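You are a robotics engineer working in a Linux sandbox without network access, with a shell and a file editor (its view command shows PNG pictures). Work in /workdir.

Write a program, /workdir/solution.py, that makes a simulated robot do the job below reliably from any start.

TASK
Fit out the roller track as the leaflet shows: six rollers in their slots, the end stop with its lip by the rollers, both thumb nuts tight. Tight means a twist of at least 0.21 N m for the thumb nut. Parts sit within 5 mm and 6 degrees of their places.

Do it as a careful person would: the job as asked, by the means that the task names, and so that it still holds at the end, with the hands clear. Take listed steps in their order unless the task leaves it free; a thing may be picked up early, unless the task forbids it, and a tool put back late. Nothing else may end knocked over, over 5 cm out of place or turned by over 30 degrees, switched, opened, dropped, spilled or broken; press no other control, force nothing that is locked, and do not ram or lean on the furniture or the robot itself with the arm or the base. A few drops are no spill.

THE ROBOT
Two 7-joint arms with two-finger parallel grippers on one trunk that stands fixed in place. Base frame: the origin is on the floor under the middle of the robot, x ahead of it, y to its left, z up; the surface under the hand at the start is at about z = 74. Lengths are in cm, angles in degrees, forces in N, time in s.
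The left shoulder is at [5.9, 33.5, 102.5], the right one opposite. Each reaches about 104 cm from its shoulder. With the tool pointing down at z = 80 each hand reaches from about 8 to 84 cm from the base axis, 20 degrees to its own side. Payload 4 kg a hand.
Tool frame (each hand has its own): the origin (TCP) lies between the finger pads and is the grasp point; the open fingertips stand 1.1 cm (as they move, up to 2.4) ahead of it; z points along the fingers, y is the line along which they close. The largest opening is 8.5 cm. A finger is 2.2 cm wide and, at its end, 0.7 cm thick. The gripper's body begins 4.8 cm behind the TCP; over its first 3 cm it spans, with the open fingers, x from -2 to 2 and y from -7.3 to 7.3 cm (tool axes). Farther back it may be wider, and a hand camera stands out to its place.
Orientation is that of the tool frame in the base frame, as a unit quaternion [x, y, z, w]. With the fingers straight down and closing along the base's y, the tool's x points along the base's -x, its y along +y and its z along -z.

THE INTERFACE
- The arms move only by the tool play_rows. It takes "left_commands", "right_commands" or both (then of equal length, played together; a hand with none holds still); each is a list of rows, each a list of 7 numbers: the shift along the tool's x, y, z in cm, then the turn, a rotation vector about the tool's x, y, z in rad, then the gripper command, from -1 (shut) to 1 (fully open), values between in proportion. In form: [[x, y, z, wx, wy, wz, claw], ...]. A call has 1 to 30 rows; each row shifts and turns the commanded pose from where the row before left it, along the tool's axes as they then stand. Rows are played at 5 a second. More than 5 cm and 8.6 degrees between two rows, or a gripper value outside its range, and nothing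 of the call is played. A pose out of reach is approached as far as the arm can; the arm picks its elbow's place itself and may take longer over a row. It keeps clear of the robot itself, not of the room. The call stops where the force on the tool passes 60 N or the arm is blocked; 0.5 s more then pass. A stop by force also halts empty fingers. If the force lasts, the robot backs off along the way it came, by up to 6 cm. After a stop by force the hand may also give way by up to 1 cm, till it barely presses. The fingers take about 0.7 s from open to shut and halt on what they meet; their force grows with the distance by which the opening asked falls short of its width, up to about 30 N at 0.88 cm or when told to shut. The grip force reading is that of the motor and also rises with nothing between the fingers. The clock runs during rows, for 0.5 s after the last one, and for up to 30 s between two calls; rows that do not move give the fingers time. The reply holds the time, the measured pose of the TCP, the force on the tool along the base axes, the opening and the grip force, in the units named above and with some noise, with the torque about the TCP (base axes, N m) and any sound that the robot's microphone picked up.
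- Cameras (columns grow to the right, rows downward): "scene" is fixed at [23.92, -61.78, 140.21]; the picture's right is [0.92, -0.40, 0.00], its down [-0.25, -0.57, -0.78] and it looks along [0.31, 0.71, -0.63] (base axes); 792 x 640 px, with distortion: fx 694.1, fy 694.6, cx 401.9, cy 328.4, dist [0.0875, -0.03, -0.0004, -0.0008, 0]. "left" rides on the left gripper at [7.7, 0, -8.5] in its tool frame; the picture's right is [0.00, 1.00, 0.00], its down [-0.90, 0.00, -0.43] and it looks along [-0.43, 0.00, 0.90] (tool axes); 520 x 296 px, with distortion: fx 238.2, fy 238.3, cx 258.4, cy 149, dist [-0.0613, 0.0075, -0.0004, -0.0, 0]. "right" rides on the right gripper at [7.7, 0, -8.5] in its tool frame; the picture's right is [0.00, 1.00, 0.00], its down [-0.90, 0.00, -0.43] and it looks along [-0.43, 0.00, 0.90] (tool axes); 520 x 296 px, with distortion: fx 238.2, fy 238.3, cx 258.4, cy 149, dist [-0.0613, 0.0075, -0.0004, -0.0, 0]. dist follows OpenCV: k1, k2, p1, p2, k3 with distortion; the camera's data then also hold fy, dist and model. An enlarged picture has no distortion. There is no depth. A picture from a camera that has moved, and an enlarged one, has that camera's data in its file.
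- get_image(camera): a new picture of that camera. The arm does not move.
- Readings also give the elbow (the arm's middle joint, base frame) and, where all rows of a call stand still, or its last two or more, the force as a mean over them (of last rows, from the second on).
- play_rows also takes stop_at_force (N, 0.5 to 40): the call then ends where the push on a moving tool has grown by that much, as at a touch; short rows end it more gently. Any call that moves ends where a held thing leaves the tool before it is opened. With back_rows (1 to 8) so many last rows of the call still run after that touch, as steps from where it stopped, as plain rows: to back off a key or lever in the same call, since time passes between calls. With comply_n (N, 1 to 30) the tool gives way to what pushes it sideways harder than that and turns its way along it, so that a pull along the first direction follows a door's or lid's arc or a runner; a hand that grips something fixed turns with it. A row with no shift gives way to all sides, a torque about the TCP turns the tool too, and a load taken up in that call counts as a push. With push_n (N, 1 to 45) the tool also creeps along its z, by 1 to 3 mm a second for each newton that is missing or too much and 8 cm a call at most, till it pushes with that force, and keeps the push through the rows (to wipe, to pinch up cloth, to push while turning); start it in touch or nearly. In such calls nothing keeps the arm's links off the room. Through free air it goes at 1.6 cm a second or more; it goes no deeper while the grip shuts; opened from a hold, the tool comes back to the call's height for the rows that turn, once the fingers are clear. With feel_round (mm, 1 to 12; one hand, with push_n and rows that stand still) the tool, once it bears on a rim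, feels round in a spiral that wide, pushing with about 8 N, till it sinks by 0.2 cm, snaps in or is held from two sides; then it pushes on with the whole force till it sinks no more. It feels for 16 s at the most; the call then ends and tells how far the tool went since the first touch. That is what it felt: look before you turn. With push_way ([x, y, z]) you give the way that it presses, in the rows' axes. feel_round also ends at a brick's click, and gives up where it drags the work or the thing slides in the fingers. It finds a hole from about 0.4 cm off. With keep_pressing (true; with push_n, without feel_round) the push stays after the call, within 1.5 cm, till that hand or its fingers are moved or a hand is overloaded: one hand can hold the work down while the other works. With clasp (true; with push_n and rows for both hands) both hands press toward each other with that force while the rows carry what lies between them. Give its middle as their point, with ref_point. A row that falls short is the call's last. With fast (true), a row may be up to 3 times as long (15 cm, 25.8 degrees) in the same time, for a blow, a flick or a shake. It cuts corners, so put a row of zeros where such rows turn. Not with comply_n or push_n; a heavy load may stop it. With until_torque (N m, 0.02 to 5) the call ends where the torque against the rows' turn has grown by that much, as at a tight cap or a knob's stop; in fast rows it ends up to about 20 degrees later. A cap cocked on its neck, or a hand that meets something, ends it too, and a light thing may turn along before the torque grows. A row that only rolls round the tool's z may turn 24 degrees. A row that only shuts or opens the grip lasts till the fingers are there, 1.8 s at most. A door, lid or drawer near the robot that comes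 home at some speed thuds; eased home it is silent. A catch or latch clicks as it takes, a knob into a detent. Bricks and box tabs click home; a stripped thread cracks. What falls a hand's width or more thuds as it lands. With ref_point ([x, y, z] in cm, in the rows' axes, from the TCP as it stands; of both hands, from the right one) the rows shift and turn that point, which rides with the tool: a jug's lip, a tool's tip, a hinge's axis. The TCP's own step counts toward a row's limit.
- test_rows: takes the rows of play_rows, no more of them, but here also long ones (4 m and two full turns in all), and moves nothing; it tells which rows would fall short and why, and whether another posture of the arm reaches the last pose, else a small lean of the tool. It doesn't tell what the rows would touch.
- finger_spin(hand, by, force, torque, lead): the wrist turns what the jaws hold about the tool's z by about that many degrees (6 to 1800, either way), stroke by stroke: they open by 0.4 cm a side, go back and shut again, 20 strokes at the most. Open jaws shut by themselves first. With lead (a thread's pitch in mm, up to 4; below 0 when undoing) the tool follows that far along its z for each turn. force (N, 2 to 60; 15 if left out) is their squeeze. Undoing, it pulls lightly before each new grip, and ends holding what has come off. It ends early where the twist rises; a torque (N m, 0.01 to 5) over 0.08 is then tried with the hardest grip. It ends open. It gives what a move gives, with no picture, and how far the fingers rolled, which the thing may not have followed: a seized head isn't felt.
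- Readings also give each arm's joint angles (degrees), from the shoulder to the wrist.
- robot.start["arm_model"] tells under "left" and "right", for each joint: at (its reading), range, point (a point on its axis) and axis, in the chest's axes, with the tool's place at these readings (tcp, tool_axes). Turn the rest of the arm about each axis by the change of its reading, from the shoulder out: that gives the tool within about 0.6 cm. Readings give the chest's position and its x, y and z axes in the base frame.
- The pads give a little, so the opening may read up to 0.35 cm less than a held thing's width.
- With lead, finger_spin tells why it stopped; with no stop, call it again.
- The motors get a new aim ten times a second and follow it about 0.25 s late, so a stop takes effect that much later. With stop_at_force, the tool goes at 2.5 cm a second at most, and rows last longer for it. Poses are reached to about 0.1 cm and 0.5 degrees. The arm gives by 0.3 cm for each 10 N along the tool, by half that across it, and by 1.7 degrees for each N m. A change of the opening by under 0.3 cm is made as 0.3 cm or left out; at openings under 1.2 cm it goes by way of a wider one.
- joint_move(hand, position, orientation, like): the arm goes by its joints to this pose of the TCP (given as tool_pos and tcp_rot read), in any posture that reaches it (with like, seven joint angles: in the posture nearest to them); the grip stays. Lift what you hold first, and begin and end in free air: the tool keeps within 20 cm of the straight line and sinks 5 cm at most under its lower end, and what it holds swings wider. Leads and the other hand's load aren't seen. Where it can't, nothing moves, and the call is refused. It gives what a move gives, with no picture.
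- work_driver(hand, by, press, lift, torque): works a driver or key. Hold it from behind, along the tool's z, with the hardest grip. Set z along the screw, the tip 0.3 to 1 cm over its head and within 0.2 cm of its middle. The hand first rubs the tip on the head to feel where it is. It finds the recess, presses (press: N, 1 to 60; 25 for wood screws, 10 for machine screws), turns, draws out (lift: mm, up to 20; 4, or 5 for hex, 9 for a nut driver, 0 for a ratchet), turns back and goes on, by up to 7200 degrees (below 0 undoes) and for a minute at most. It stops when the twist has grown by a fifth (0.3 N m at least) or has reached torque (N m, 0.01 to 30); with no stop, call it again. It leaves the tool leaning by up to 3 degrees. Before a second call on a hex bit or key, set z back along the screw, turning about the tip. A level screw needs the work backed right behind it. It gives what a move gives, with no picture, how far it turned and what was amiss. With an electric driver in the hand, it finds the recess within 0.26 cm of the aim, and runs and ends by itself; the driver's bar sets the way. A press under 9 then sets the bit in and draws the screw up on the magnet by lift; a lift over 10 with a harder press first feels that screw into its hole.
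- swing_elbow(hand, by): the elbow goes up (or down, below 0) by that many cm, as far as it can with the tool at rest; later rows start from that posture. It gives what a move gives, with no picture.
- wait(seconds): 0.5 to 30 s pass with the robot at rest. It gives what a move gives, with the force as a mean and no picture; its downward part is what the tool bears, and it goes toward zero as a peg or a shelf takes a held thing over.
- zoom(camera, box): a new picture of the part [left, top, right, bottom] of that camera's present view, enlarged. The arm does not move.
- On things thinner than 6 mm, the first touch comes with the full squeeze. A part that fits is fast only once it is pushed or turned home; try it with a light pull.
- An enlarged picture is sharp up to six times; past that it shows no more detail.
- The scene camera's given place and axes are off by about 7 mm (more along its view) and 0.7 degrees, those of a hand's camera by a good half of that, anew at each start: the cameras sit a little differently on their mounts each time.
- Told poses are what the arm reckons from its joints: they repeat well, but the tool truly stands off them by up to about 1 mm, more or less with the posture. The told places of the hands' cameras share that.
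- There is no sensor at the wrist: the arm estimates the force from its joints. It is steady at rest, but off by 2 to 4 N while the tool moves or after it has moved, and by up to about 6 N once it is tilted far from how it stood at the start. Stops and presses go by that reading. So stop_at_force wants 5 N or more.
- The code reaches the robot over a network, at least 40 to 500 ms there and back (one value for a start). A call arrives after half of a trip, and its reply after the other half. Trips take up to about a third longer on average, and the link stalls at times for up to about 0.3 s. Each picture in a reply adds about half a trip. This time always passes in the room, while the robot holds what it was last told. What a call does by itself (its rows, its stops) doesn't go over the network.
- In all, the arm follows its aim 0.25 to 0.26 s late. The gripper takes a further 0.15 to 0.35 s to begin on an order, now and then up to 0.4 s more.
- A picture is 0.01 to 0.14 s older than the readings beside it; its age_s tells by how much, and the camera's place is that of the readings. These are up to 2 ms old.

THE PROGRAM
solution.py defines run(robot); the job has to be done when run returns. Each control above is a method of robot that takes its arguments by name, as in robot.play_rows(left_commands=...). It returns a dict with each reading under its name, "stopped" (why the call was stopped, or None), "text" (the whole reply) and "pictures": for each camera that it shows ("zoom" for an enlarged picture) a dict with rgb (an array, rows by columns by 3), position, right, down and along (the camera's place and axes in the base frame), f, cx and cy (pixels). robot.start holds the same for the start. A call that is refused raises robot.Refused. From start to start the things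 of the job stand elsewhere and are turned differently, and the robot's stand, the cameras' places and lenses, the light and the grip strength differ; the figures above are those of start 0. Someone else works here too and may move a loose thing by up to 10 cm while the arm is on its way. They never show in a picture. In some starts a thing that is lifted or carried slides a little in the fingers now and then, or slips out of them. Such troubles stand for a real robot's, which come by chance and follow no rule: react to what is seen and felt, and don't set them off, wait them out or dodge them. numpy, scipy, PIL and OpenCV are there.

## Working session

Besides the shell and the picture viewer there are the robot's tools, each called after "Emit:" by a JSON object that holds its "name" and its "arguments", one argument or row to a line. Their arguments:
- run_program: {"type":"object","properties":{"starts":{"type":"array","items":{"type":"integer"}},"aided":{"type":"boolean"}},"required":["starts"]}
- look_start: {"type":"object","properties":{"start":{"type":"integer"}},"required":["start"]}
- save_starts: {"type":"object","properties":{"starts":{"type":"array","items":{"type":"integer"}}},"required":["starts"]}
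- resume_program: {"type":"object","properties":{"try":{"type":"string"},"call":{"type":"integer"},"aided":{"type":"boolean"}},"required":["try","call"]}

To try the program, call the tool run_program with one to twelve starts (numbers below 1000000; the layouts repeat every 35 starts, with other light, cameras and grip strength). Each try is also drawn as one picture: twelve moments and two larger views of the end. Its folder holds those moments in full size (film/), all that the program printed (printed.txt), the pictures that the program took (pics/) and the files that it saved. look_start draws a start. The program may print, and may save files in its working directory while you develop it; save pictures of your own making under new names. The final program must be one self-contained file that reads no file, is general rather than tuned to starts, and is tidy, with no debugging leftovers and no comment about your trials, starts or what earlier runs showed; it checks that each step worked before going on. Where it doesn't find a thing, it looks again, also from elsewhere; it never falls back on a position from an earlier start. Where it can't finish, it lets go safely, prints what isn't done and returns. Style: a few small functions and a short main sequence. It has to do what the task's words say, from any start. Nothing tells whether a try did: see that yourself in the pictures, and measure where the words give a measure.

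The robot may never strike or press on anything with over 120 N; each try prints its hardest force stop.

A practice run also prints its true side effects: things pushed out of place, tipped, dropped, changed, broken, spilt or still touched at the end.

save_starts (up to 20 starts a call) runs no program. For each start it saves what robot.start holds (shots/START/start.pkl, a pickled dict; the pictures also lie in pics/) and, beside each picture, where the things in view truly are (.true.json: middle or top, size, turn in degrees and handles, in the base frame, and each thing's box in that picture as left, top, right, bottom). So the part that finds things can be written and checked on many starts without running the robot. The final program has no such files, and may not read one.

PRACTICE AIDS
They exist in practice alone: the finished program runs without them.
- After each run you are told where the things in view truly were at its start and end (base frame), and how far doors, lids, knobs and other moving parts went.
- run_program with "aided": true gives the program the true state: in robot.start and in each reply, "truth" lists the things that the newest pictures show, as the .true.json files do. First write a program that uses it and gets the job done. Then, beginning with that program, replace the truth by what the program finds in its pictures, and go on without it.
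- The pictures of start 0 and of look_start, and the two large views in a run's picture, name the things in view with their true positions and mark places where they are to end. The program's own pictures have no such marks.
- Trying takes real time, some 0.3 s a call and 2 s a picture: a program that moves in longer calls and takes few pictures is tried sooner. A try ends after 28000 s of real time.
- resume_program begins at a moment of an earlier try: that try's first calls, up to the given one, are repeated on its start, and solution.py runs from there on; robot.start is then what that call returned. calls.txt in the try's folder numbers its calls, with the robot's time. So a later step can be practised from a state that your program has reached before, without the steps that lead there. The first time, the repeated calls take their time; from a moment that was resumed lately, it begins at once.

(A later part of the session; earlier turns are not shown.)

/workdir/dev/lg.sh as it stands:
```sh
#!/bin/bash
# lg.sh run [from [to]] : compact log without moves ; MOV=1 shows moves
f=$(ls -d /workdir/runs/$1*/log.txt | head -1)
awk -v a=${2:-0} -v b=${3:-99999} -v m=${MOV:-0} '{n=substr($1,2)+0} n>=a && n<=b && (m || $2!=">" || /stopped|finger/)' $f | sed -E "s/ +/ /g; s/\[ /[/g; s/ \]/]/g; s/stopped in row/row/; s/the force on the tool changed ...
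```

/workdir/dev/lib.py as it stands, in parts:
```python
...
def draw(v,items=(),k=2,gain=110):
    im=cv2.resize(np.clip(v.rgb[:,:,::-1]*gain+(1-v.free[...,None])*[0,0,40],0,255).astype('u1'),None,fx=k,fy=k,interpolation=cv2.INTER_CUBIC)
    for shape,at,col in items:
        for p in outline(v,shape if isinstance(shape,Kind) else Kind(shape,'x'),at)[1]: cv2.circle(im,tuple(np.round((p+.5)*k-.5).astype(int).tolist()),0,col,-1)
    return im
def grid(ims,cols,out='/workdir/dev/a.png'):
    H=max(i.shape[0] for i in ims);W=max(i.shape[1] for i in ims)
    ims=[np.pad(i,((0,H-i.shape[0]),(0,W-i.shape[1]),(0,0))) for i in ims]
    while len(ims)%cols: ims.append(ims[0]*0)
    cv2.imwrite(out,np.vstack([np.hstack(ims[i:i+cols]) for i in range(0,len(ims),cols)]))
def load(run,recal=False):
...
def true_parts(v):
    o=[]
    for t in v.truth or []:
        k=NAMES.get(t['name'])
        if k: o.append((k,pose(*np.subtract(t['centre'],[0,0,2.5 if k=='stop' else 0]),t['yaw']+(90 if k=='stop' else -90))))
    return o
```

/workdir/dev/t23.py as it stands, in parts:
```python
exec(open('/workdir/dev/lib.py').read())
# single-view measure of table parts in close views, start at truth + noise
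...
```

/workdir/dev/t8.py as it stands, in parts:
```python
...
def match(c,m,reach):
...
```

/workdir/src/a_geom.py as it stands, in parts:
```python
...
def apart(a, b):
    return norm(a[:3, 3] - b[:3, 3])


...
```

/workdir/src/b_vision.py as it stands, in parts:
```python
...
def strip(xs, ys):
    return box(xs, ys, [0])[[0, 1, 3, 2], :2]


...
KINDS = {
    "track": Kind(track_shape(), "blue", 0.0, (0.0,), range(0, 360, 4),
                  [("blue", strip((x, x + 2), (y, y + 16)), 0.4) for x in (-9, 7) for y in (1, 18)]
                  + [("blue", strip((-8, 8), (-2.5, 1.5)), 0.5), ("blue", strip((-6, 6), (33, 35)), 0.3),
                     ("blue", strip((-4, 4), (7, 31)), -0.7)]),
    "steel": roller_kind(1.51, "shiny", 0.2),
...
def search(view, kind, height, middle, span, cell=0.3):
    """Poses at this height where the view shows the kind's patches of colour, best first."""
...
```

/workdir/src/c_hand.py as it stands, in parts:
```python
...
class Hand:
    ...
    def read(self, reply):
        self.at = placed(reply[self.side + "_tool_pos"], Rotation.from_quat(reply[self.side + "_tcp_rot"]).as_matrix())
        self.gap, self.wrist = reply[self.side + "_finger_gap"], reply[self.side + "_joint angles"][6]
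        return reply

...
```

Emit:
{"name": "run_program", "arguments": {
  "starts": [71,72,73,74,75,76],
  "aided": true
}}

```text
start 71: the program ran to its end; ended at 450 s after 166 calls; force stops 0; side effects: none; picture: runs/014_start71/film.png
truly, at the start (base frame, cm): steel roller middle [57.1, -22.8, 76.3], turned 107.0 degrees; steel roller middle [53.7, 43.4, 76.3], turned 91.0 degrees; steel roller middle [58.9, -28.8, 76.3], turned 107.0 degrees; rubber roller middle [53.8, 37.2, 76.3], turned 91.0 degrees; steel roller middle [53.9, 31.0, 76.3], turned 91.0 degrees; rubber roller middle [55.3, -16.9, 76.3], turned 107.0 degrees; end stop middle [76.0, 12.4, 76.5], turned -7.0 degrees; thumb nut middle [75.3, -2.8, 74.8], turned 50.0 degrees; thumb nut middle [76.1, -10.2, 74.8], turned 32.0 degrees; roller board middle [53.8, 37.2, 74.6], turned -89.0 degrees; roller board middle [57.1, -22.8, 74.6], turned -73.0 degrees; tape hub middle [55.3, -40.6, 76.4], turned 90.0 degrees
truly, at the end (base frame, cm): steel roller middle [59.7, 13.0, 78.0], turned 90.0 degrees; steel roller middle [60.1, 18.0, 78.0], turned 90.0 degrees; steel roller middle [59.4, -23.4, 76.8], turned 98.0 degrees; rubber roller middle [53.8, 37.2, 76.3], turned 91.0 degrees; steel roller middle [60.1, 23.1, 78.0], turned 90.0 degrees; rubber roller middle [55.9, -21.1, 78.0], turned 99.0 degrees; end stop middle [76.0, 12.4, 76.5], turned -7.0 degrees; thumb nut middle [75.3, -2.8, 74.8], turned 50.0 degrees; thumb nut middle [76.1, -10.2, 74.8], turned 32.0 degrees; tape hub middle [55.3, -40.6, 76.4], turned 90.0 degrees; roller board middle [53.8, 37.2, 74.6], turned -89.0 degrees; tape hub middle [55.3, -51.4, 76.4], turned 90.0 degrees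; address label middle [54.5, 62.5, 81.5], turned -90.0 degrees; hub board middle [60.0, -46.0, 74.6], turned -90.0 degrees; tape hub middle [64.7, -46.0, 76.4], turned 90.0 degrees; label feeder middle [58.6, 62.5, 77.7], turned -90.0 degrees
truly, parts that move: teal mailer right inner wall turns from 90 (shut) to 0 (open) degrees: 0 at the start, 0 to 0 on the way, 0 at the end; teal mailer right wall top turns from 90 (shut) to 0 (open) degrees: 0 at the start, 0 to 0 on the way, 0 at the end
steel: the part is not where it was
steel: no such part is in sight and within reach
steel: no such part is in sight and within reach
Not done (no try worked): steel, rubber, rubber, stop, nut, nut

start 72: the program ran to its end; ended at 1007 s after 309 calls; force stops 0; side effects: none; picture: runs/014_start72/film.png
truly, at the start (base frame, cm): steel roller middle [68.4, -23.3, 76.3], turned 104.0 degrees; steel roller middle [56.2, 44.5, 76.3], turned 94.0 degrees; steel roller middle [69.9, -29.3, 76.3], turned 104.0 degrees; rubber roller middle [56.6, 38.3, 76.3], turned 94.0 degrees; steel roller middle [57.0, 32.1, 76.3], turned 94.0 degrees; rubber roller middle [66.9, -17.3, 76.3], turned 104.0 degrees; end stop middle [74.5, 26.4, 76.5], turned 12.0 degrees; thumb nut middle [76.9, 8.3, 74.8], turned -33.0 degrees; thumb nut middle [75.4, -7.3, 74.8], turned 69.0 degrees; tape hub middle [55.3, -40.6, 76.4], turned 90.0 degrees; roller board middle [68.4, -23.3, 74.6], turned -76.0 degrees; roller board middle [56.6, 38.3, 74.6], turned -86.0 degrees; hub board middle [60.0, -46.0, 74.6], turned -90.0 degrees; tape hub middle [64.7, -46.0, 76.4], turned 90.0 degrees; tape hub middle [55.3, -51.4, 76.4], turned 90.0 degrees; address label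 middle [54.5, 62.5, 81.5], turned -90.0 degrees
truly, at the end (base frame, cm): steel roller middle [60.0, 13.0, 78.0], turned 90.0 degrees; steel roller middle [60.1, 18.0, 78.0], turned 90.0 degrees; steel roller middle [60.1, 3.0, 78.0], turned 90.0 degrees; rubber roller middle [60.1, 8.0, 78.0], turned 90.0 degrees; steel roller middle [60.1, 23.0, 78.0], turned 90.0 degrees; rubber roller middle [60.0, -1.9, 78.0], turned 90.0 degrees; end stop middle [59.9, -8.9, 81.5], turned -90.0 degrees; thumb nut middle [52.4, -8.8, 80.2], turned 91.0 degrees; thumb nut middle [67.6, -8.8, 80.2], turned 15.0 degrees; tape hub middle [55.3, -40.6, 76.4], turned 90.0 degrees; tape hub middle [55.3, -51.4, 76.4], turned 90.0 degrees; roller board middle [56.6, 38.3, 74.6], turned -86.0 degrees; address label middle [54.5, 62.5, 81.5], turned -90.0 degrees; hub board middle [60.0, -46.0, 74.6], turned -90.0 degrees; tape hub middle [64.7, -46.0, 76.4], turned 90.0 degrees; label feeder middle [58.6, 62.5, 77.7], turned -90.0 degrees
truly, parts that move: teal mailer right inner wall turns from 90 (shut) to 0 (open) degrees: 0 at the start, 0 to 0 on the way, 0 at the end; teal mailer right wall top turns from 90 (shut) to 0 (open) degrees: 0 at the start, 0 to 0 on the way, 0 at the end; teal mailer right outer wall turns from 90 (shut) to 0 (open) degrees: -0 at the start, -0 to -0 on the way, -0 at the end; teal mailer right back ear turns from 90 (shut) to 0 (open) degrees: 0 at the start, 0 to 0 on the way, 0 at the end

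start 73: the program ran to its end; ended at 914 s after 286 calls; force stops 0; side effects: none; picture: runs/014_start73/film.png
truly, at the start (base frame, cm): steel roller middle [54.4, -24.1, 76.3], turned 98.0 degrees; steel roller middle [50.3, 43.3, 76.3], turned 111.0 degrees; steel roller middle [55.3, -30.2, 76.3], turned 98.0 degrees; rubber roller middle [52.6, 37.5, 76.3], turned 111.0 degrees; steel roller middle [54.8, 31.7, 76.3], turned 111.0 degrees; rubber roller middle [53.5, -17.9, 76.3], turned 98.0 degrees; end stop middle [75.7, 22.2, 76.5], turned 2.0 degrees; thumb nut middle [74.3, 5.2, 74.8], turned 77.0 degrees; thumb nut middle [76.2, -1.8, 74.8], turned -14.0 degrees; roller board middle [54.4, -24.1, 74.6], turned -82.0 degrees; roller board middle [52.6, 37.5, 74.6], turned -69.0 degrees; tape hub middle [55.3, -40.6, 76.4], turned 90.0 degrees
truly, at the end (base frame, cm): steel roller middle [60.1, 13.0, 78.0], turned 90.0 degrees; steel roller middle [60.0, 18.0, 78.0], turned 90.0 degrees; steel roller middle [60.1, 3.0, 78.0], turned 90.0 degrees; rubber roller middle [60.1, 8.0, 78.0], turned 90.0 degrees; steel roller middle [60.0, 23.1, 78.0], turned 90.0 degrees; rubber roller middle [60.2, -1.9, 78.0], turned 90.0 degrees; end stop middle [60.1, -8.8, 81.5], turned -90.0 degrees; thumb nut middle [67.6, -8.8, 80.2], turned 82.0 degrees; thumb nut middle [52.4, -8.8, 80.2], turned 47.0 degrees; tape hub middle [55.3, -40.6, 76.4], turned 90.0 degrees; roller board middle [52.6, 37.5, 74.6], turned -69.0 degrees; tape hub middle [55.3, -51.4, 76.4], turned 90.0 degrees; address label middle [54.5, 62.5, 81.5], turned -90.0 degrees; hub board middle [60.0, -46.0, 74.6], turned -90.0 degrees; roller board middle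 [54.4, -24.1, 74.6], turned -82.0 degrees; tape hub middle [64.7, -46.0, 76.4], turned 90.0 degrees
truly, parts that move: teal mailer right inner wall turns from 90 (shut) to 0 (open) degrees: 0 at the start, 0 to 0 on the way, 0 at the end

start 74: the program ran to its end; ended at 658 s after 254 calls; force stops 1, the hardest at 64 N; side effects: none; picture: runs/014_start74/film.png
truly, at the start (base frame, cm): steel roller middle [59.6, -22.6, 76.3], turned 84.0 degrees; steel roller middle [49.5, 43.0, 76.3], turned 111.0 degrees; steel roller middle [58.9, -28.7, 76.3], turned 84.0 degrees; rubber roller middle [51.7, 37.2, 76.3], turned 111.0 degrees; steel roller middle [54.0, 31.4, 76.3], turned 111.0 degrees; rubber roller middle [60.3, -16.4, 76.3], turned 84.0 degrees; end stop middle [74.3, 20.2, 76.5], turned -172.0 degrees; thumb nut middle [75.4, -1.3, 74.8], turned -92.0 degrees; thumb nut middle [72.0, -10.0, 74.8], turned -74.0 degrees; roller board middle [59.6, -22.6, 74.6], turned -96.0 degrees; tape hub middle [55.3, -40.6, 76.4], turned 90.0 degrees; hub board middle [60.0, -46.0, 74.6], turned -90.0 degrees; tape hub middle [64.7, -46.0, 76.4], turned 90.0 degrees; tape hub middle [55.3, -51.4, 76.4], turned 90.0 degrees; roller board middle [51.7, 37.2, 74.6], turned -69.0 degrees
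truly, at the end (base frame, cm): steel roller middle [59.6, -22.9, 75.5], turned 84.0 degrees; steel roller middle [60.1, 18.1, 78.0], turned 90.0 degrees; steel roller middle [60.1, -0.8, 81.3], turned 90.0 degrees; rubber roller middle [51.8, 37.2, 76.4], turned 111.0 degrees; steel roller middle [60.1, 23.0, 78.0], turned 90.0 degrees; rubber roller middle [60.3, 15.4, 79.4], turned 90.0 degrees; end stop middle [74.3, 20.2, 76.5], turned -172.0 degrees; thumb nut middle [75.4, -1.3, 74.8], turned -92.0 degrees; thumb nut middle [72.0, -10.0, 74.8], turned -74.0 degrees; tape hub middle [55.3, -40.6, 76.4], turned 90.0 degrees; roller board middle [51.8, 37.2, 74.6], turned -69.0 degrees; tape hub middle [55.3, -51.4, 76.4], turned 90.0 degrees; address label middle [54.5, 62.5, 81.5], turned -90.0 degrees; hub board middle [60.0, -46.0, 74.6], turned -90.0 degrees; tape hub middle [64.7, -46.0, 76.4], turned 90.0 degrees; label feeder middle [58.6, 62.5, 77.7], turned -90.0 degrees
truly, parts that move: teal mailer right inner wall turns from 90 (shut) to 0 (open) degrees: 0 at the start, 0 to 0 on the way, 0 at the end
steel: the part is not where it was
steel: the part does not go in
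steel: no such part is in sight and within reach
steel: no such part is in sight and within reach
Not done (no try worked): steel, steel, rubber, rubber, stop, nut, nut

start 75: the program ran to its end; ended at 1123 s after 413 calls; force stops 0; side effects: none; picture: runs/014_start75/film.png
truly, at the start (base frame, cm): steel roller middle [73.3, -25.9, 76.3], turned 86.0 degrees; steel roller middle [50.5, 42.4, 76.3], turned 121.0 degrees; steel roller middle [72.8, -32.1, 76.3], turned 86.0 degrees; rubber roller middle [53.7, 37.1, 76.3], turned 121.0 degrees; steel roller middle [56.9, 31.8, 76.3], turned 121.0 degrees; rubber roller middle [73.7, -19.7, 76.3], turned 86.0 degrees; end stop middle [79.9, 19.7, 76.5], turned 5.0 degrees; thumb nut middle [66.5, 14.7, 74.8], turned -40.0 degrees; thumb nut middle [63.2, -1.2, 74.8], turned 110.0 degrees; roller board middle [53.7, 37.1, 74.6], turned -59.0 degrees; tape hub middle [60.3, -51.4, 76.4], turned 90.0 degrees
truly, at the end (base frame, cm): steel roller middle [65.0, 13.0, 78.0], turned 90.0 degrees; steel roller middle [65.0, 18.0, 78.0], turned 90.0 degrees; steel roller middle [65.0, 3.0, 78.0], turned 90.0 degrees; rubber roller middle [65.0, 8.0, 78.0], turned 90.0 degrees; steel roller middle [65.0, 23.1, 78.0], turned 90.0 degrees; rubber roller middle [65.0, -1.9, 78.0], turned 90.0 degrees; end stop middle [64.9, -8.7, 81.5], turned -90.0 degrees; thumb nut middle [57.4, -8.8, 80.2], turned -158.0 degrees; thumb nut middle [72.6, -8.8, 80.2], turned -6.0 degrees; roller board middle [53.7, 37.1, 74.6], turned -59.0 degrees; tape hub middle [60.3, -40.6, 76.4], turned 90.0 degrees; tape hub middle [60.3, -51.4, 76.4], turned 90.0 degrees; address label middle [59.5, 62.5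, 81.5], turned -90.0 degrees; hub board middle [65.0, -46.0, 74.6], turned -90.0 degrees; teal mailer right inner wall middle [42.3, 69.2, 74.1], turned to 0.0 degrees (shut 90.0, open 0.0); tape hub middle [69.7, -46.0, 76.4], turned 90.0 degrees
truly, parts that move: teal mailer right inner wall turns from 90 (shut) to 0 (open) degrees: 0 at the start, 0 to 0 on the way, 0 at the end; teal mailer right wall top turns from 90 (shut) to 0 (open) degrees: 0 at the start, 0 to 0 on the way, 0 at the end; teal mailer right outer wall turns from 90 (shut) to 0 (open) degrees: -0 at the start, -0 to -0 on the way, -0 at the end; teal mailer right back ear turns from 90 (shut) to 0 (open) degrees: 0 at the start, 0 to 0 on the way, 0 at the end
steel: the part does not go in

start 76: the program ran to its end; ended at 795 s after 296 calls; force stops 0; side effects: none; picture: runs/014_start76/film.png
truly, at the start (base frame, cm): steel roller middle [53.0, -13.6, 76.3], turned 94.0 degrees; steel roller middle [59.8, 55.1, 76.3], turned 76.0 degrees; steel roller middle [53.4, -19.8, 76.3], turned 94.0 degrees; rubber roller middle [58.3, 49.1, 76.3], turned 76.0 degrees; steel roller middle [56.8, 43.1, 76.3], turned 76.0 degrees; rubber roller middle [52.5, -7.4, 76.3], turned 94.0 degrees; end stop middle [73.8, 41.2, 76.5], turned 10.0 degrees; thumb nut middle [75.8, 14.1, 74.8], turned 171.0 degrees; thumb nut middle [70.7, -3.9, 74.8], turned -164.0 degrees; roller board middle [53.0, -13.6, 74.6], turned -86.0 degrees; tape hub middle [55.3, -30.6, 76.4], turned 90.0 degrees; roller board middle [58.3, 49.1, 74.6], turned -104.0 degrees; hub board middle [60.0, -36.0, 74.6], turned -90.0 degrees; tape hub middle [55.3, -41.4, 76.4], turned 90.0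 degrees
truly, at the end (base frame, cm): steel roller middle [60.1, 23.0, 78.0], turned 90.0 degrees; steel roller middle [60.0, 28.0, 78.0], turned 90.0 degrees; steel roller middle [60.1, 13.0, 78.0], turned 90.0 degrees; rubber roller middle [60.1, 18.0, 78.0], turned 90.0 degrees; steel roller middle [60.1, 33.1, 78.0], turned 90.0 degrees; rubber roller middle [60.1, 8.1, 78.0], turned 90.0 degrees; end stop middle [60.0, 1.1, 81.5], turned -90.0 degrees; thumb nut middle [75.8, 14.1, 74.8], turned 171.0 degrees; thumb nut middle [67.6, 1.2, 80.2], turned -129.0 degrees; tape hub middle [55.3, -41.4, 76.4], turned 90.0 degrees; tape hub middle [55.3, -30.6, 76.4], turned 90.0 degrees; roller board middle [58.3, 49.1, 74.6], turned -104.0 degrees; hub board middle [60.0, -36.0, 74.6], turned -90.0 degrees; triple tape dispenser middle [61.5, -57.0, 78.6], turned -90.0 degrees; tape hub middle [64.7, -36.0, 76.4], turned 90.0 degrees; address label middle [54.5, 72.5, 81.5], turned -90.0 degrees
nut: the nut does not come tight
nut: the part is not where it was
nut: the part is not where it was
Not done (no try worked): nut, nut
```

```bash
cd /workdir; W=175 dev/lg.sh 014_start71 | sed -n '1,2p;24,48p'
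```

```text
[26] survey track [60.04 -8.77 74. -.04 . .] mounts [-.09 .46 -.03 .06] [-.15 -.23 -.27 -.1] cpu 59
[26] loose steel [58.9 -29.3 75.3 17.1 .] steel [54. 31. 76.3 .7 -.4] steel [53.8 43.7 75.8 1.1 .3] steel [57.1 -22.9 76.3 17.2 -.] rubber [55.3 -17. 76.2 17.3 -.1] rubber [54
[88] measure steel [59.75 13.04 77.95 .02 -.05 -.] sh .64 [.59 .64] ERR [.05 .04 -.05] .0 true [59.7, 13.0, 78.0] tilt 90
[88] PLAN steel right final cost 13.7 take [59. -29. 77. -163. 0 .] give [60. 3. 79. 180. . .]
[91] measure steel [59.27 -27.3 75.3 19.16 .03 -.] sh .00 [. .1] ERR [-.13 -3.9 -1.5] 11.2 true [59.4, -23.4, 76.8] tilt 90
[91] SETBACK in pick the part is not where it was
[116] survey track [60.04 -8.77 74. -.04 . .] mounts [-.09 .46 -.03 .06] [-.15 -.23 -.27 -.1] cpu 110
[116] loose steel [71. 15.5 76.1 90.1 .2] rubber [54. 37.2 76.2 .8 .2] rubber [55.3 -22.5 76.7 8.3 .1] stop [76.1 12.4 74. 82.4 .] nut [75.4 -2.8 74.9 . .] nut [76.1 -10.2 74.
[116] SETBACK in next_move no such part is in sight and within reach
[140] survey track [60.04 -8.77 74. -.04 . .] mounts [-.09 .46 -.03 .06] [-.15 -.23 -.27 -.1] cpu 152
[140] loose steel [59.3 -24. 75.4 8.3 -.1] rubber [53.9 37.3 76.1 .9 .3] rubber [55.4 -23.1 76.4 6.6 .5] stop [76.1 12.4 74. 82.8 -.] nut [76.1 -10.2 74.9 . .] nut [75.3 -2.8 
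[140] SETBACK in next_move no such part is in sight and within reach
[164] survey track [60.04 -8.77 74. -.04 . .] mounts [-.09 .46 -.03 .06] [-.15 -.23 -.27 -.1] cpu 182
[164] loose steel [59.3 -24.5 75.9 8.1 -.2] rubber [53.9 37.2 76.3 .7 -.3] rubber [56.4 -21.8 76.7 10.1 .3] stop [76.1 12.4 74. 82.3 .] nut [75.4 -2.8 74.9 . .] nut [76.1 -10.
[166] END cpu 182
```

View /workdir/runs/014_start71/film.png

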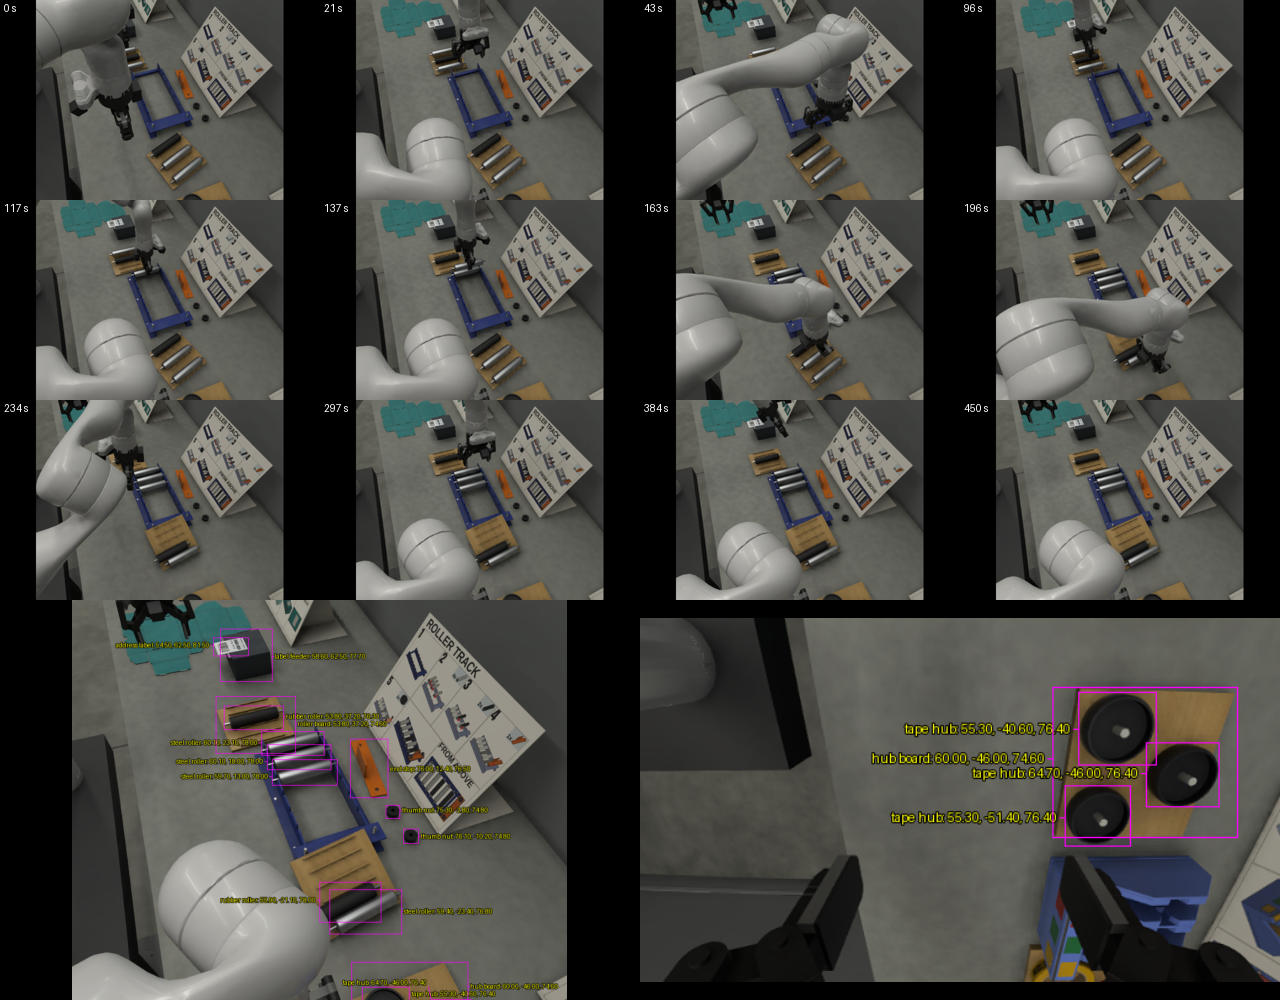

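```bash
cd /workdir && MOV=1 W=200 dev/lg.sh 014_start71 67 79; echo; W=175 dev/lg.sh 014_start74 | grep -E "PLAN|SETB|loose"; cat > dev/t20.py <<'E'
exec(open('/workdir/dev/lib.py').read())
run=sys.argv[1];V=load(run);ims=[]
for n in map(int,sys.argv[2:]):
    n=min(V,key=lambda k:abs(k-n));v=V[n];im=draw(v,[],1.25,130)
    cv2.putText(im,str(n),(5,20),0,.7,(0,255,255),2);ims.append(im)
grid(ims,2 if len(ims)<5 else 3)
E
python3 dev/t20.py 014_start71 72 74 78 91
```

```text
[67] measure steel [60.15 18.1 77.96 .01 -.04 -.] sh .74 [.74 .74] ERR [.05 .1 -.04] .0 true [60.1, 18.0, 78.0] tilt 90
[67] PLAN steel right final cost 14.7 take [57. -23. 78. -163. 2. -8.] give [60. 13. 79. 180. 0 -8.]
[68] > play_r r 2 t=154.2 [38.11 -42.04 100.02 -90.16 .16 -.] gap 4.52 F [-.6, -1.2, -.1] Tz -.02 q7 84.6 
[69] > play_r l 18 t=158.5 [38.02 41.96 99.98 90.16 .08 .08] gap 3.77 F [.7, -1.0, -1.5] Tz -.06 q7 98.3 
[70] > play_r r 17 t=162.6 [56.93 -22.92 85.74 -162.7 2.34 -7.77] gap 4.52 F [.3, -.1, .4] Tz .02 q7 -16.5 
[71] measure steel [57.11 -22.86 76.26 16.73 -.03 .] sh .84 [.84 .84] ERR [.01 -.06 -.04] -.3 true [57.1, -22.8, 76.3] tilt 90
[72] > play_r r 11 {saf: 10} t=166.5 [56.91 -22.92 79.12 -163.06 2.3 -7.66] gap 4.52 F [-1.1, -.8, -1.2] Tz .08 q7 -20.3 
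[73] measure steel [57.11 -22.87 76.22 17.02 -.08 -.] sh .70 [.7 .7] ERR [.01 -.07 -.08] .0 true [57.1, -22.8, 76.3] tilt 90
[74] > play_r r 4 {saf: 10} t=168.4 [56.95 -22.9 77.64 -163.06 2.3 -7.66] gap 4.52 F [-1.8, -.2, -.3] Tz .14 q7 -21.0 
[75] > play_r r 2 t=170.3 [56.95 -22.86 77.68 -163.06 2.3 -7.66] gap 2.95 F [-2.2, .7, .3] Tz .18 q7 -21.0 
[76] > play_r r 17 t=174.4 [60.07 13.01 88.55 179.89 .22 -7.8] gap 2.93 F [-1.0, .0, -3.0] Tz -.03 q7 -50.6 
[77] sight steel slip [.07 0 .01 -.01 .23 .] goal [-.05 -.08 . .01] miss [.32 .06 9.11 -.03] sh [.78 .78 .87] ERR [.13 .02 .01] -.1 true [60.2, 13.0, 87.1] tilt 90
[78] > play_r r 9 t=177.3 [59.74 12.93 82.38 179.77 .1 -7.8] gap 2.93 F [-1.3, .3, -2.8] Tz .07 q7 -52.8 
[79] sight steel slip [.26 -.01 .02 -.05 -.04 .01] goal [-.05 -.05 . .06] miss [.17 -.04 2.96 .25] sh [.69 .69 .68] ERR [.28 .04 .06] -.2 true [59.9, 12.9, 80.9] tilt 90

[26] loose steel [54.1 31.4 76.3 21.1 -.1] steel [60.1 -28.8 76.3 173.6 .] steel [59.8 -22.5 76.5 173.3 .5] steel [49.6 43.3 75.7 21.5 -.1] rubber [6.050e+01 -1.640e+01 7.630e
[26] PLAN steel left final cost 11.0 take [54. 31. 78. -159. . -.] give [60. 23. 79. 180. . .]
[47] PLAN steel left final cost 11.6 take [50. 43. 77. -159. . -.] give [60. 18. 79. 180. . .]
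[52] SETBACK in pick the part is not where it was
[77] loose steel [59.1 -28.7 76.4 -6.5 .] steel [49.6 43.3 75.7 21.2 -.1] steel [59.8 -22.5 76.5 173.4 .4] rubber [6.050e+01 -1.640e+01 7.630e+01 1.736e+02 -1.000e-01] rubber 
[77] PLAN steel left final cost 11.9 take [49. 43. 77. -159. 3. -8.] give [60. 18. 79. 180. 0 -8.]
[95] PLAN steel right final cost 15.0 take [60. -22. 78. 173. -1. -8.] give [60. 13. 79. 180. 0 -8.]
[177] SETBACK in set_in the part does not go in
[204] loose steel [59.7 -21.7 76.5 173.1 .2] steel [57.5 -2.3 75.2 .1 -.1] rubber [51.8 37.2 76.2 21.3 .1] rubber [6.130e+01 1.620e+01 7.660e+01 -1.799e+02 -1.000e-01] stop [7
[204] SETBACK in next_move no such part is in sight and within reach
[228] loose steel [60. -22.8 75.6 173.9 .2] steel [58.4 -2.4 75.5 177.8 .2] rubber [51.9 37.2 76.2 21.4 .1] rubber [61.3 16.8 76.3 -.2 -.1] stop [74.5 20.2 74. 97.7 .1] nut [7
[228] SETBACK in next_move no such part is in sight and within reach
[252] loose steel [6.020e+01 -2.220e+01 7.620e+01 1.733e+02 1.000e-01] steel [62.4 -2.9 78.2 .8 -.3] rubber [51.9 37.2 76.2 21. .1] rubber [60.2 13.9 76.5 -.1 -.1] stop [74.7 
```

View /workdir/dev/a.png

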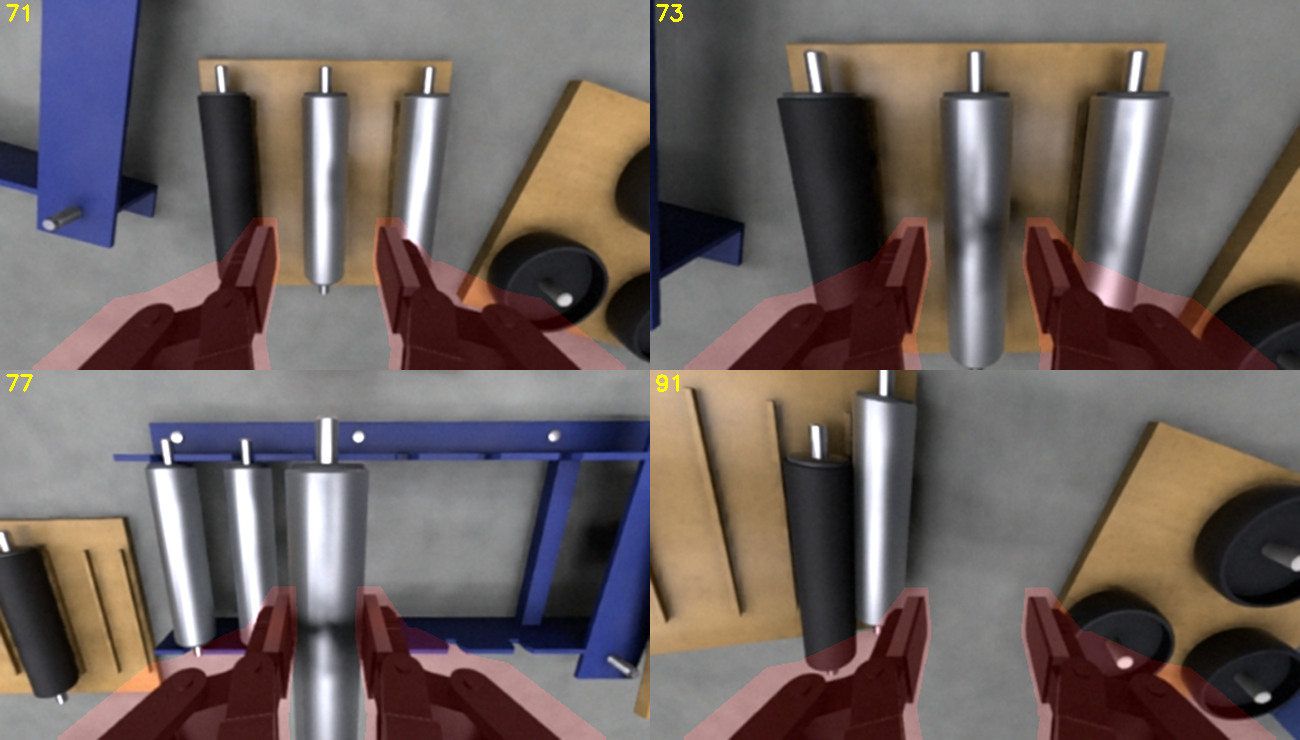

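```bash
cd /workdir
for s in 71 72 73 74 75 76; do echo == $s; W=400 dev/lg.sh 014_start$s | python3 -c "
import sys,re
for l in sys.stdin:
    m=re.match(r'\[(\d+)\] sight (\w+) slip \[([^]]*)\]',l)
    if m:
        v=list(map(float,m[3].split()))
        if abs(v[0])>.35 or abs(v[2])>.25 or abs(v[4])>2.5: print(m[1],m[2],v[0],v[2],v[4],re.search(r'ERR.*',l)[0][:70] if 'ERR' in l else '')
    if 'left the tool' in l or 'heard' in l: print(l[:60], re.findall(r'heard.{20}',l))
" | head -12; done; W=250 dev/lg.sh 014_start76 195 235 | cut -c1-200
```

```text
== 71
== 72
== 73
== 74
== 75
== 76
[198] sight nut slip [-.13 0 .04 0 0 -.] goal [.04 -.09 . -.01] miss [-.41 .4 5.42 -.08] sh [.82 .88 .75] ERR [-.09 -.09 -.08] .0 true [67.2, 1.0, 86.4] tilt 1
[200] sight nut slip [-.15 . .06 0 0 -.] goal [.04 -.11 . -.01] miss [-.03 -.03 1.07 -.08] sh [.94 .91 .86] ERR [-.03 -.18 -.13] .0 true [67.7, 1.2, 82.1] tilt 1
[205] > play_r r 6 {saf: 7} t=374.1 [67.79 1.17 83.62 -149.87 -.03 .11] gap 2.92 F [-.7, .0, 2.6] Tz .04 q7 1.6 {'stopped': "row 6 (right hand): F was asked; the commanded pose now lies on the row's l
[206] > play_r r 2 {'push_n': 7, 'feel_round': 5} t=385.2 [67.66 1.15 82.97 -149.98 .41 -1.08] gap 2.89 F [1.2, 1.1, 1.1] Tz .03 q7 1.4 {'stopped': 'row 2 (right hand): it sank and bears again, or is 
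[207] sight nut slip [-.16 . .02 0 0 -.] goal [.05 -.09 . -.01] miss [-.05 .1 -.09 -.89] sh [.91 .94 .81] ERR [-.04 -.12 -.09] .0 true [67.6, 1.2, 80.9] tilt 0
[208] > finger r 0 {'by': 1800, 'force': 15, 'torque': .25, 'lead': 1.25} t=449.7 [67.67 1.18 82.8 39.77 .71 -.96] gap 4.4 F [1.2, -.1, .3] Tz .0 q7 -162.4 {'fingers rolled': 890.0, 'strokes': 6}
[209] > finger r 0 {'by': 1800, 'force': 15, 'torque': .25, 'lead': 1.25} t=509.3 [67.65 1.12 82.68 49.69 .23 -1.03] gap 4.4 F [1.7, .6, 1.9] Tz -.01 q7 -153.3 {'fingers rolled': 710.0, 'strokes': 5}
[210] > finger r 0 {'by': 1800, 'force': 15, 'torque': .25, 'lead': 1.25} t=572.7 [67.65 1.18 82.64 -166.11 -.12 -1.86] gap 4.4 F [.5, .4, .4] Tz -.06 q7 -16.0 {'stopped': 'the twist at the wrist rose
[211] > finger r 0 {'by': 1800, 'force': 15, 'torque': .25, 'lead': 1.25} t=584.9 [67.64 1.17 82.64 -170.6 -.08 -1.85] gap 4.4 F [.3, .6, .4] Tz -.08 q7 -20.3 {'stopped': 'the twist at the wrist rose 
[212] > finger r 0 {'by': 1800, 'force': 15, 'torque': .25, 'lead': 1.25} t=596.9 [67.64 1.17 82.64 -171.4 .02 -1.84] gap 4.4 F [-.7, .5, -.1] Tz -.03 q7 -21.0 {'stopped': 'the twist at the wrist rose
[213] > finger r 0 {'by': 1800, 'force': 15, 'torque': .25, 'lead': 1.25} t=608.9 [67.66 1.17 82.64 -173.46 -.02 -1.72] gap 4.4 F [.6, -.1, 1.0] Tz .02 q7 -22.8 {'stopped': 'the twist at the wrist ros
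[213] SETBACK in tighten the nut does not come tightTraceback (most recent call last):
  File "<string>", line 6, in <module>
    v=list(map(float,m[3].split()))
ValueError: could not convert string to float: '.'
Traceback (most recent call last):
  File "<string>", line 6, in <module>
    v=list(map(float,m[3].split()))
ValueError: could not convert string to float: '-.'
Traceback (most recent call last):
  File "<string>", line 6, in <module>
    v=list(map(float,m[3].split()))
ValueError: could not convert string to float: '.'
Traceback (most recent call last):
  File "<string>", line 6, in <module>
    v=list(map(float,m[3].split()))
ValueError: could not convert string to float: '.'
Traceback (most recent call last):
  File "<string>", line 6, in <module>
    v=list(map(float,m[3].split()))
ValueError: could not convert string to float: '.'
Traceback (most recent call last):
  File "<string>", line 6, in <module>
    v=list(map(float,m[3].split()))
ValueError: could not convert string to float: '.'
```

```bash
cd /workdir && cat > dev/st.py <<'E'
import sys,re,glob,numpy as np
np.set_printoptions(precision=2,suppress=True,linewidth=200)
Z={};tries={}
for d in sorted(sum((glob.glob(f'/workdir/runs/{a}*/log.txt') for a in sys.argv[1:]),[])):
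    last=None;out=[];name=None;n=0;per=[]
    for l in open(d):
        if m:=re.match(r'\[(\d+)\] PLAN (\w+) (\w+) (\w+)',l):
            if name: per.append(f'{name[:3]}{n}')
            name=m[2] if m[4]=='final' else m[2].upper();last=np.zeros(6);n=0;nm=0
        if "'stop_at_force': 7" in l: n+=1
        if m:=re.match(r'\[(\d+)\] sight (\w+) slip \[([^]]*)\]',l):
            v=np.array(m[3].split(),float);dv=v-last;last=v
            if abs(dv[2])>.3 or abs(dv[4])>6 or abs(dv[0])>.5: out.append(f'[{m[1]}] slide {m[2]} {v[[0,2,4]]} '+''.join(re.findall(r'ERR \[[^]]*\]|tilt \d+',l)))
            if e:=re.search(r'ERR \[([^]]*)\]',l): Z.setdefault('held '+m[2],[]).append(np.array(e[1].split(),float))
        if m:=re.match(r'\[(\d+)\] (gripping) (\w+) .*ERR \[([^]]*)\]',l): Z.setdefault('pick '+m[3],[]).append(np.array(m[4].split(),float))
        if 'left the tool' in l: out.append(l.split()[0]+f' DROP {name} at '+re.search(r't=\S+ (\[[^]]*\])',l)[1])
        elif m:=re.search(r"'heard': '([^']*)'",l): out.append(l.split()[0]+' heard '+m[1])
        if 'SETBACK' in l: out.append(re.sub(r'SETBACK in ','',l.strip()))
    per.append(f'{name and name[:3]}{n}')
    print(d.split('/')[-2],' '.join(per))
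    for o in out[:int(__import__('os').environ.get('N',8))]: print('    ',re.sub(' +',' ',o))
for k,v in sorted(Z.items()):
    v=np.array(v);print(k,len(v),'mean',v.mean(0),'sd',v.std(0),'max',abs(v).max(0))
E
python3 dev/st.py 014
```

```text
014_start71 ste1 ste1 ste1 ste0
     [91] pick the part is not where it was
     [116] next_move no such part is in sight and within reach
     [140] next_move no such part is in sight and within reach
014_start72 ste1 ste1 ste1 ste1 rub1 rub1 sto1 nut1 nut1
014_start73 ste1 ste1 ste1 ste1 rub1 rub1 sto1 nut1 NUT1 nut1
014_start74 ste1 ste0 ste1 ste8
     [52] pick the part is not where it was
     [177] set_in the part does not go in
     [204] next_move no such part is in sight and within reach
     [228] next_move no such part is in sight and within reach
014_start75 NUT1 NUT8 NUT1 ste1 ste1 ste1 ste1 rub1 rub1 sto1 nut1 nut1
     [60] slide nut [ 0.65 -0.77 0. ] ERR [0.66 0.01 0.71]tilt 1
     [128] set_in the part does not go in
014_start76 ste1 ste1 ste1 ste1 rub3 rub1 sto1 nut1 nut0 nut0
     [121] slide rubber [ 0.48 -0.48 3.27] ERR [ 0.49 -0.07 0.61]tilt 90
     [123] slide rubber [-0.38 0.03 -0.01] ERR [-0.47 -0.11 0.13]tilt 94
     [213] tighten the nut does not come tight
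     [242] pick the part is not where it was
     [270] pick the part is not where it was
held nut 47 mean [0.17 0.02 0.19] sd [0.32 0.07 0.37] max [0.66 0.18 0.75]
held rubber 28 mean [-0.11 -0.03  0.04] sd [0.19 0.05 0.13] max [0.49 0.11 0.61]
held steel 80 mean [0.   0.02 0.02] sd [0.08 0.07 0.08] max [0.48 0.21 0.22]
held stop 12 mean [ 0.    0.01 -0.03] sd [0.05 0.07 0.07] max [0.11 0.12 0.13]
```

```bash
cd /workdir && W=190 dev/lg.sh 014_start75 50 66 | cut -c1-190; W=190 dev/lg.sh 014_start76 108 135| cut -c1-190; cat > dev/t24.py <<'E'
exec(open('/workdir/dev/lib.py').read())
ims=[]
for a in sys.argv[1:]:
    run,ns=a.split(':');V=load(run)
    for n in map(int,ns.split(',')):
        v=V[min(V,key=lambda k:abs(k-n))]
        im=draw(v,[(KINDS[k],at,(0,255,0)) for k,at in true_parts(v) if apart(at,v.tool)<7],3,150)[130:,450:1100].copy()
        cv2.putText(im,f'{run} {v.n}',(5,20),0,.7,(0,255,255),2);ims.append(im)
grid(ims,3)
E
python3 dev/t24.py 014_start75:58,60,66 014_start76:113,121,123
```

```text
[52] measure nut [63.18 -1.23 74.78 . . .] sh .84 [.84 .84] ERR [-.02 -.03 -.02] .0 true [63.2, -1.2, 74.8] tilt 0
[54] measure nut [63.17 -1.3 74.77 . . .] sh .77 [.77 .77] ERR [-.03 -.1 -.03] .0 true [63.2, -1.2, 74.8] tilt 0
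[58] sight nut slip [-.09 0 .07 0 . .] goal [-.01 .03 . .02] miss [.08 -.06 11.48 .23] sh [1. .97 .78] ERR [-.07 -.04 -.12] .0 true [50.5, -17.8, 86.4] tilt 1
[60] sight nut slip [.65 . -.77 0 . .] goal [-.04 .04 . .02] miss [.04 .8 1.81 -.11] sh [.63 .74 .74] ERR [.66 .01 .71] .0 true [50.6, -17.8, 75.9] tilt 1
[65] > play_r r 6 {saf: 7} t=155.6 [49.84 -17.7 76.9 180. .11 .11] gap 2.92 F [-2.0, -2.1, 3.8] Tz .21 q7 -29.1 {'stopped': "row 4 (right hand): F was asked; the commanded pose now lies on t
[66] sight nut slip [.63 . -.75 0 . .] goal [-.02 .06 . .01] miss [-.03 -.01 .72 .12] sh [.77 .77 .79] ERR [.56 . .72] .0 true [49.9, -17.7, 74.8] tilt 0
[108] sight steel slip [. . .05 -.03 -.36 -.] goal [.04 -.09 . -.06] miss [.01 .07 . .36] sh [.55 .52 .83] ERR [.07 -.07 .] -.1 true [60.0, 13.0, 78.0] tilt 90
[111] measure steel [60.12 12.96 77.96 -.12 0 .] sh .69 [.69 .61] ERR [.02 -.04 -.04] -.1 true [60.1, 13.0, 78.0] tilt 90
[111] PLAN rubber left final cost 12.9 take [58. 49. 78. 166. 0 -.] give [60. 18. 79. -180. 0 .]
[115] measure rubber [58.29 49.12 76.28 165.77 .19 -.] sh .93 [.93 .93] ERR [-.01 .02 -.02] -.2 true [58.3, 49.1, 76.3] tilt 90
[117] measure rubber [58.31 49.12 76.38 165.76 .45 -.] sh .91 [.91 .91] ERR [.01 .02 .08] -.2 true [58.3, 49.1, 76.3] tilt 90
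[121] sight rubber slip [.48 -.02 -.48 .04 3.27 .] goal [-.04 -.1 . 359.89] miss [-.43 -.18 9.71 3.5] sh [.62 .76 .85] ERR [.49 -.07 .61] .1 true [59.9, 18.1, 87.1] tilt 90
[123] sight rubber slip [-.38 -.01 .03 .12 -.01 .] goal [0 -.15 . 359.92] miss [.97 .02 2.53 -3.56] sh [.33 .73 .61] ERR [-.47 -.11 .13] .9 true [59.5, 17.9, 80.4] tilt 94
[128] > play_r l 13 {saf: 7} t=250.9 [60.27 17.82 81.65 -180. .11 -.34] gap 3.05 F [-1.7, 1.0, 1.2] Tz -.01 q7 -.2 {'stopped': "row 5 (left hand): F was asked; the commanded pose now lies on
[129] sight rubber slip [-.39 -.01 -.02 .17 -.43 -.] goal [-.04 -.17 . 359.92] miss [.09 -.04 2.35 -.09] sh [.72 .72 .53] ERR [-.43 -.07 .05] -.2 true [60.3, 17.9, 80.3] tilt 90
[132] sight rubber slip [-.38 -.02 -.02 .24 -.57 -.] goal [. -.17 . 359.91] miss [-.02 .03 3.05 -.34] sh [.72 .72 .5] ERR [-.38 -.05 .15] -.1 true [60.4, 17.8, 80.9] tilt 90
```

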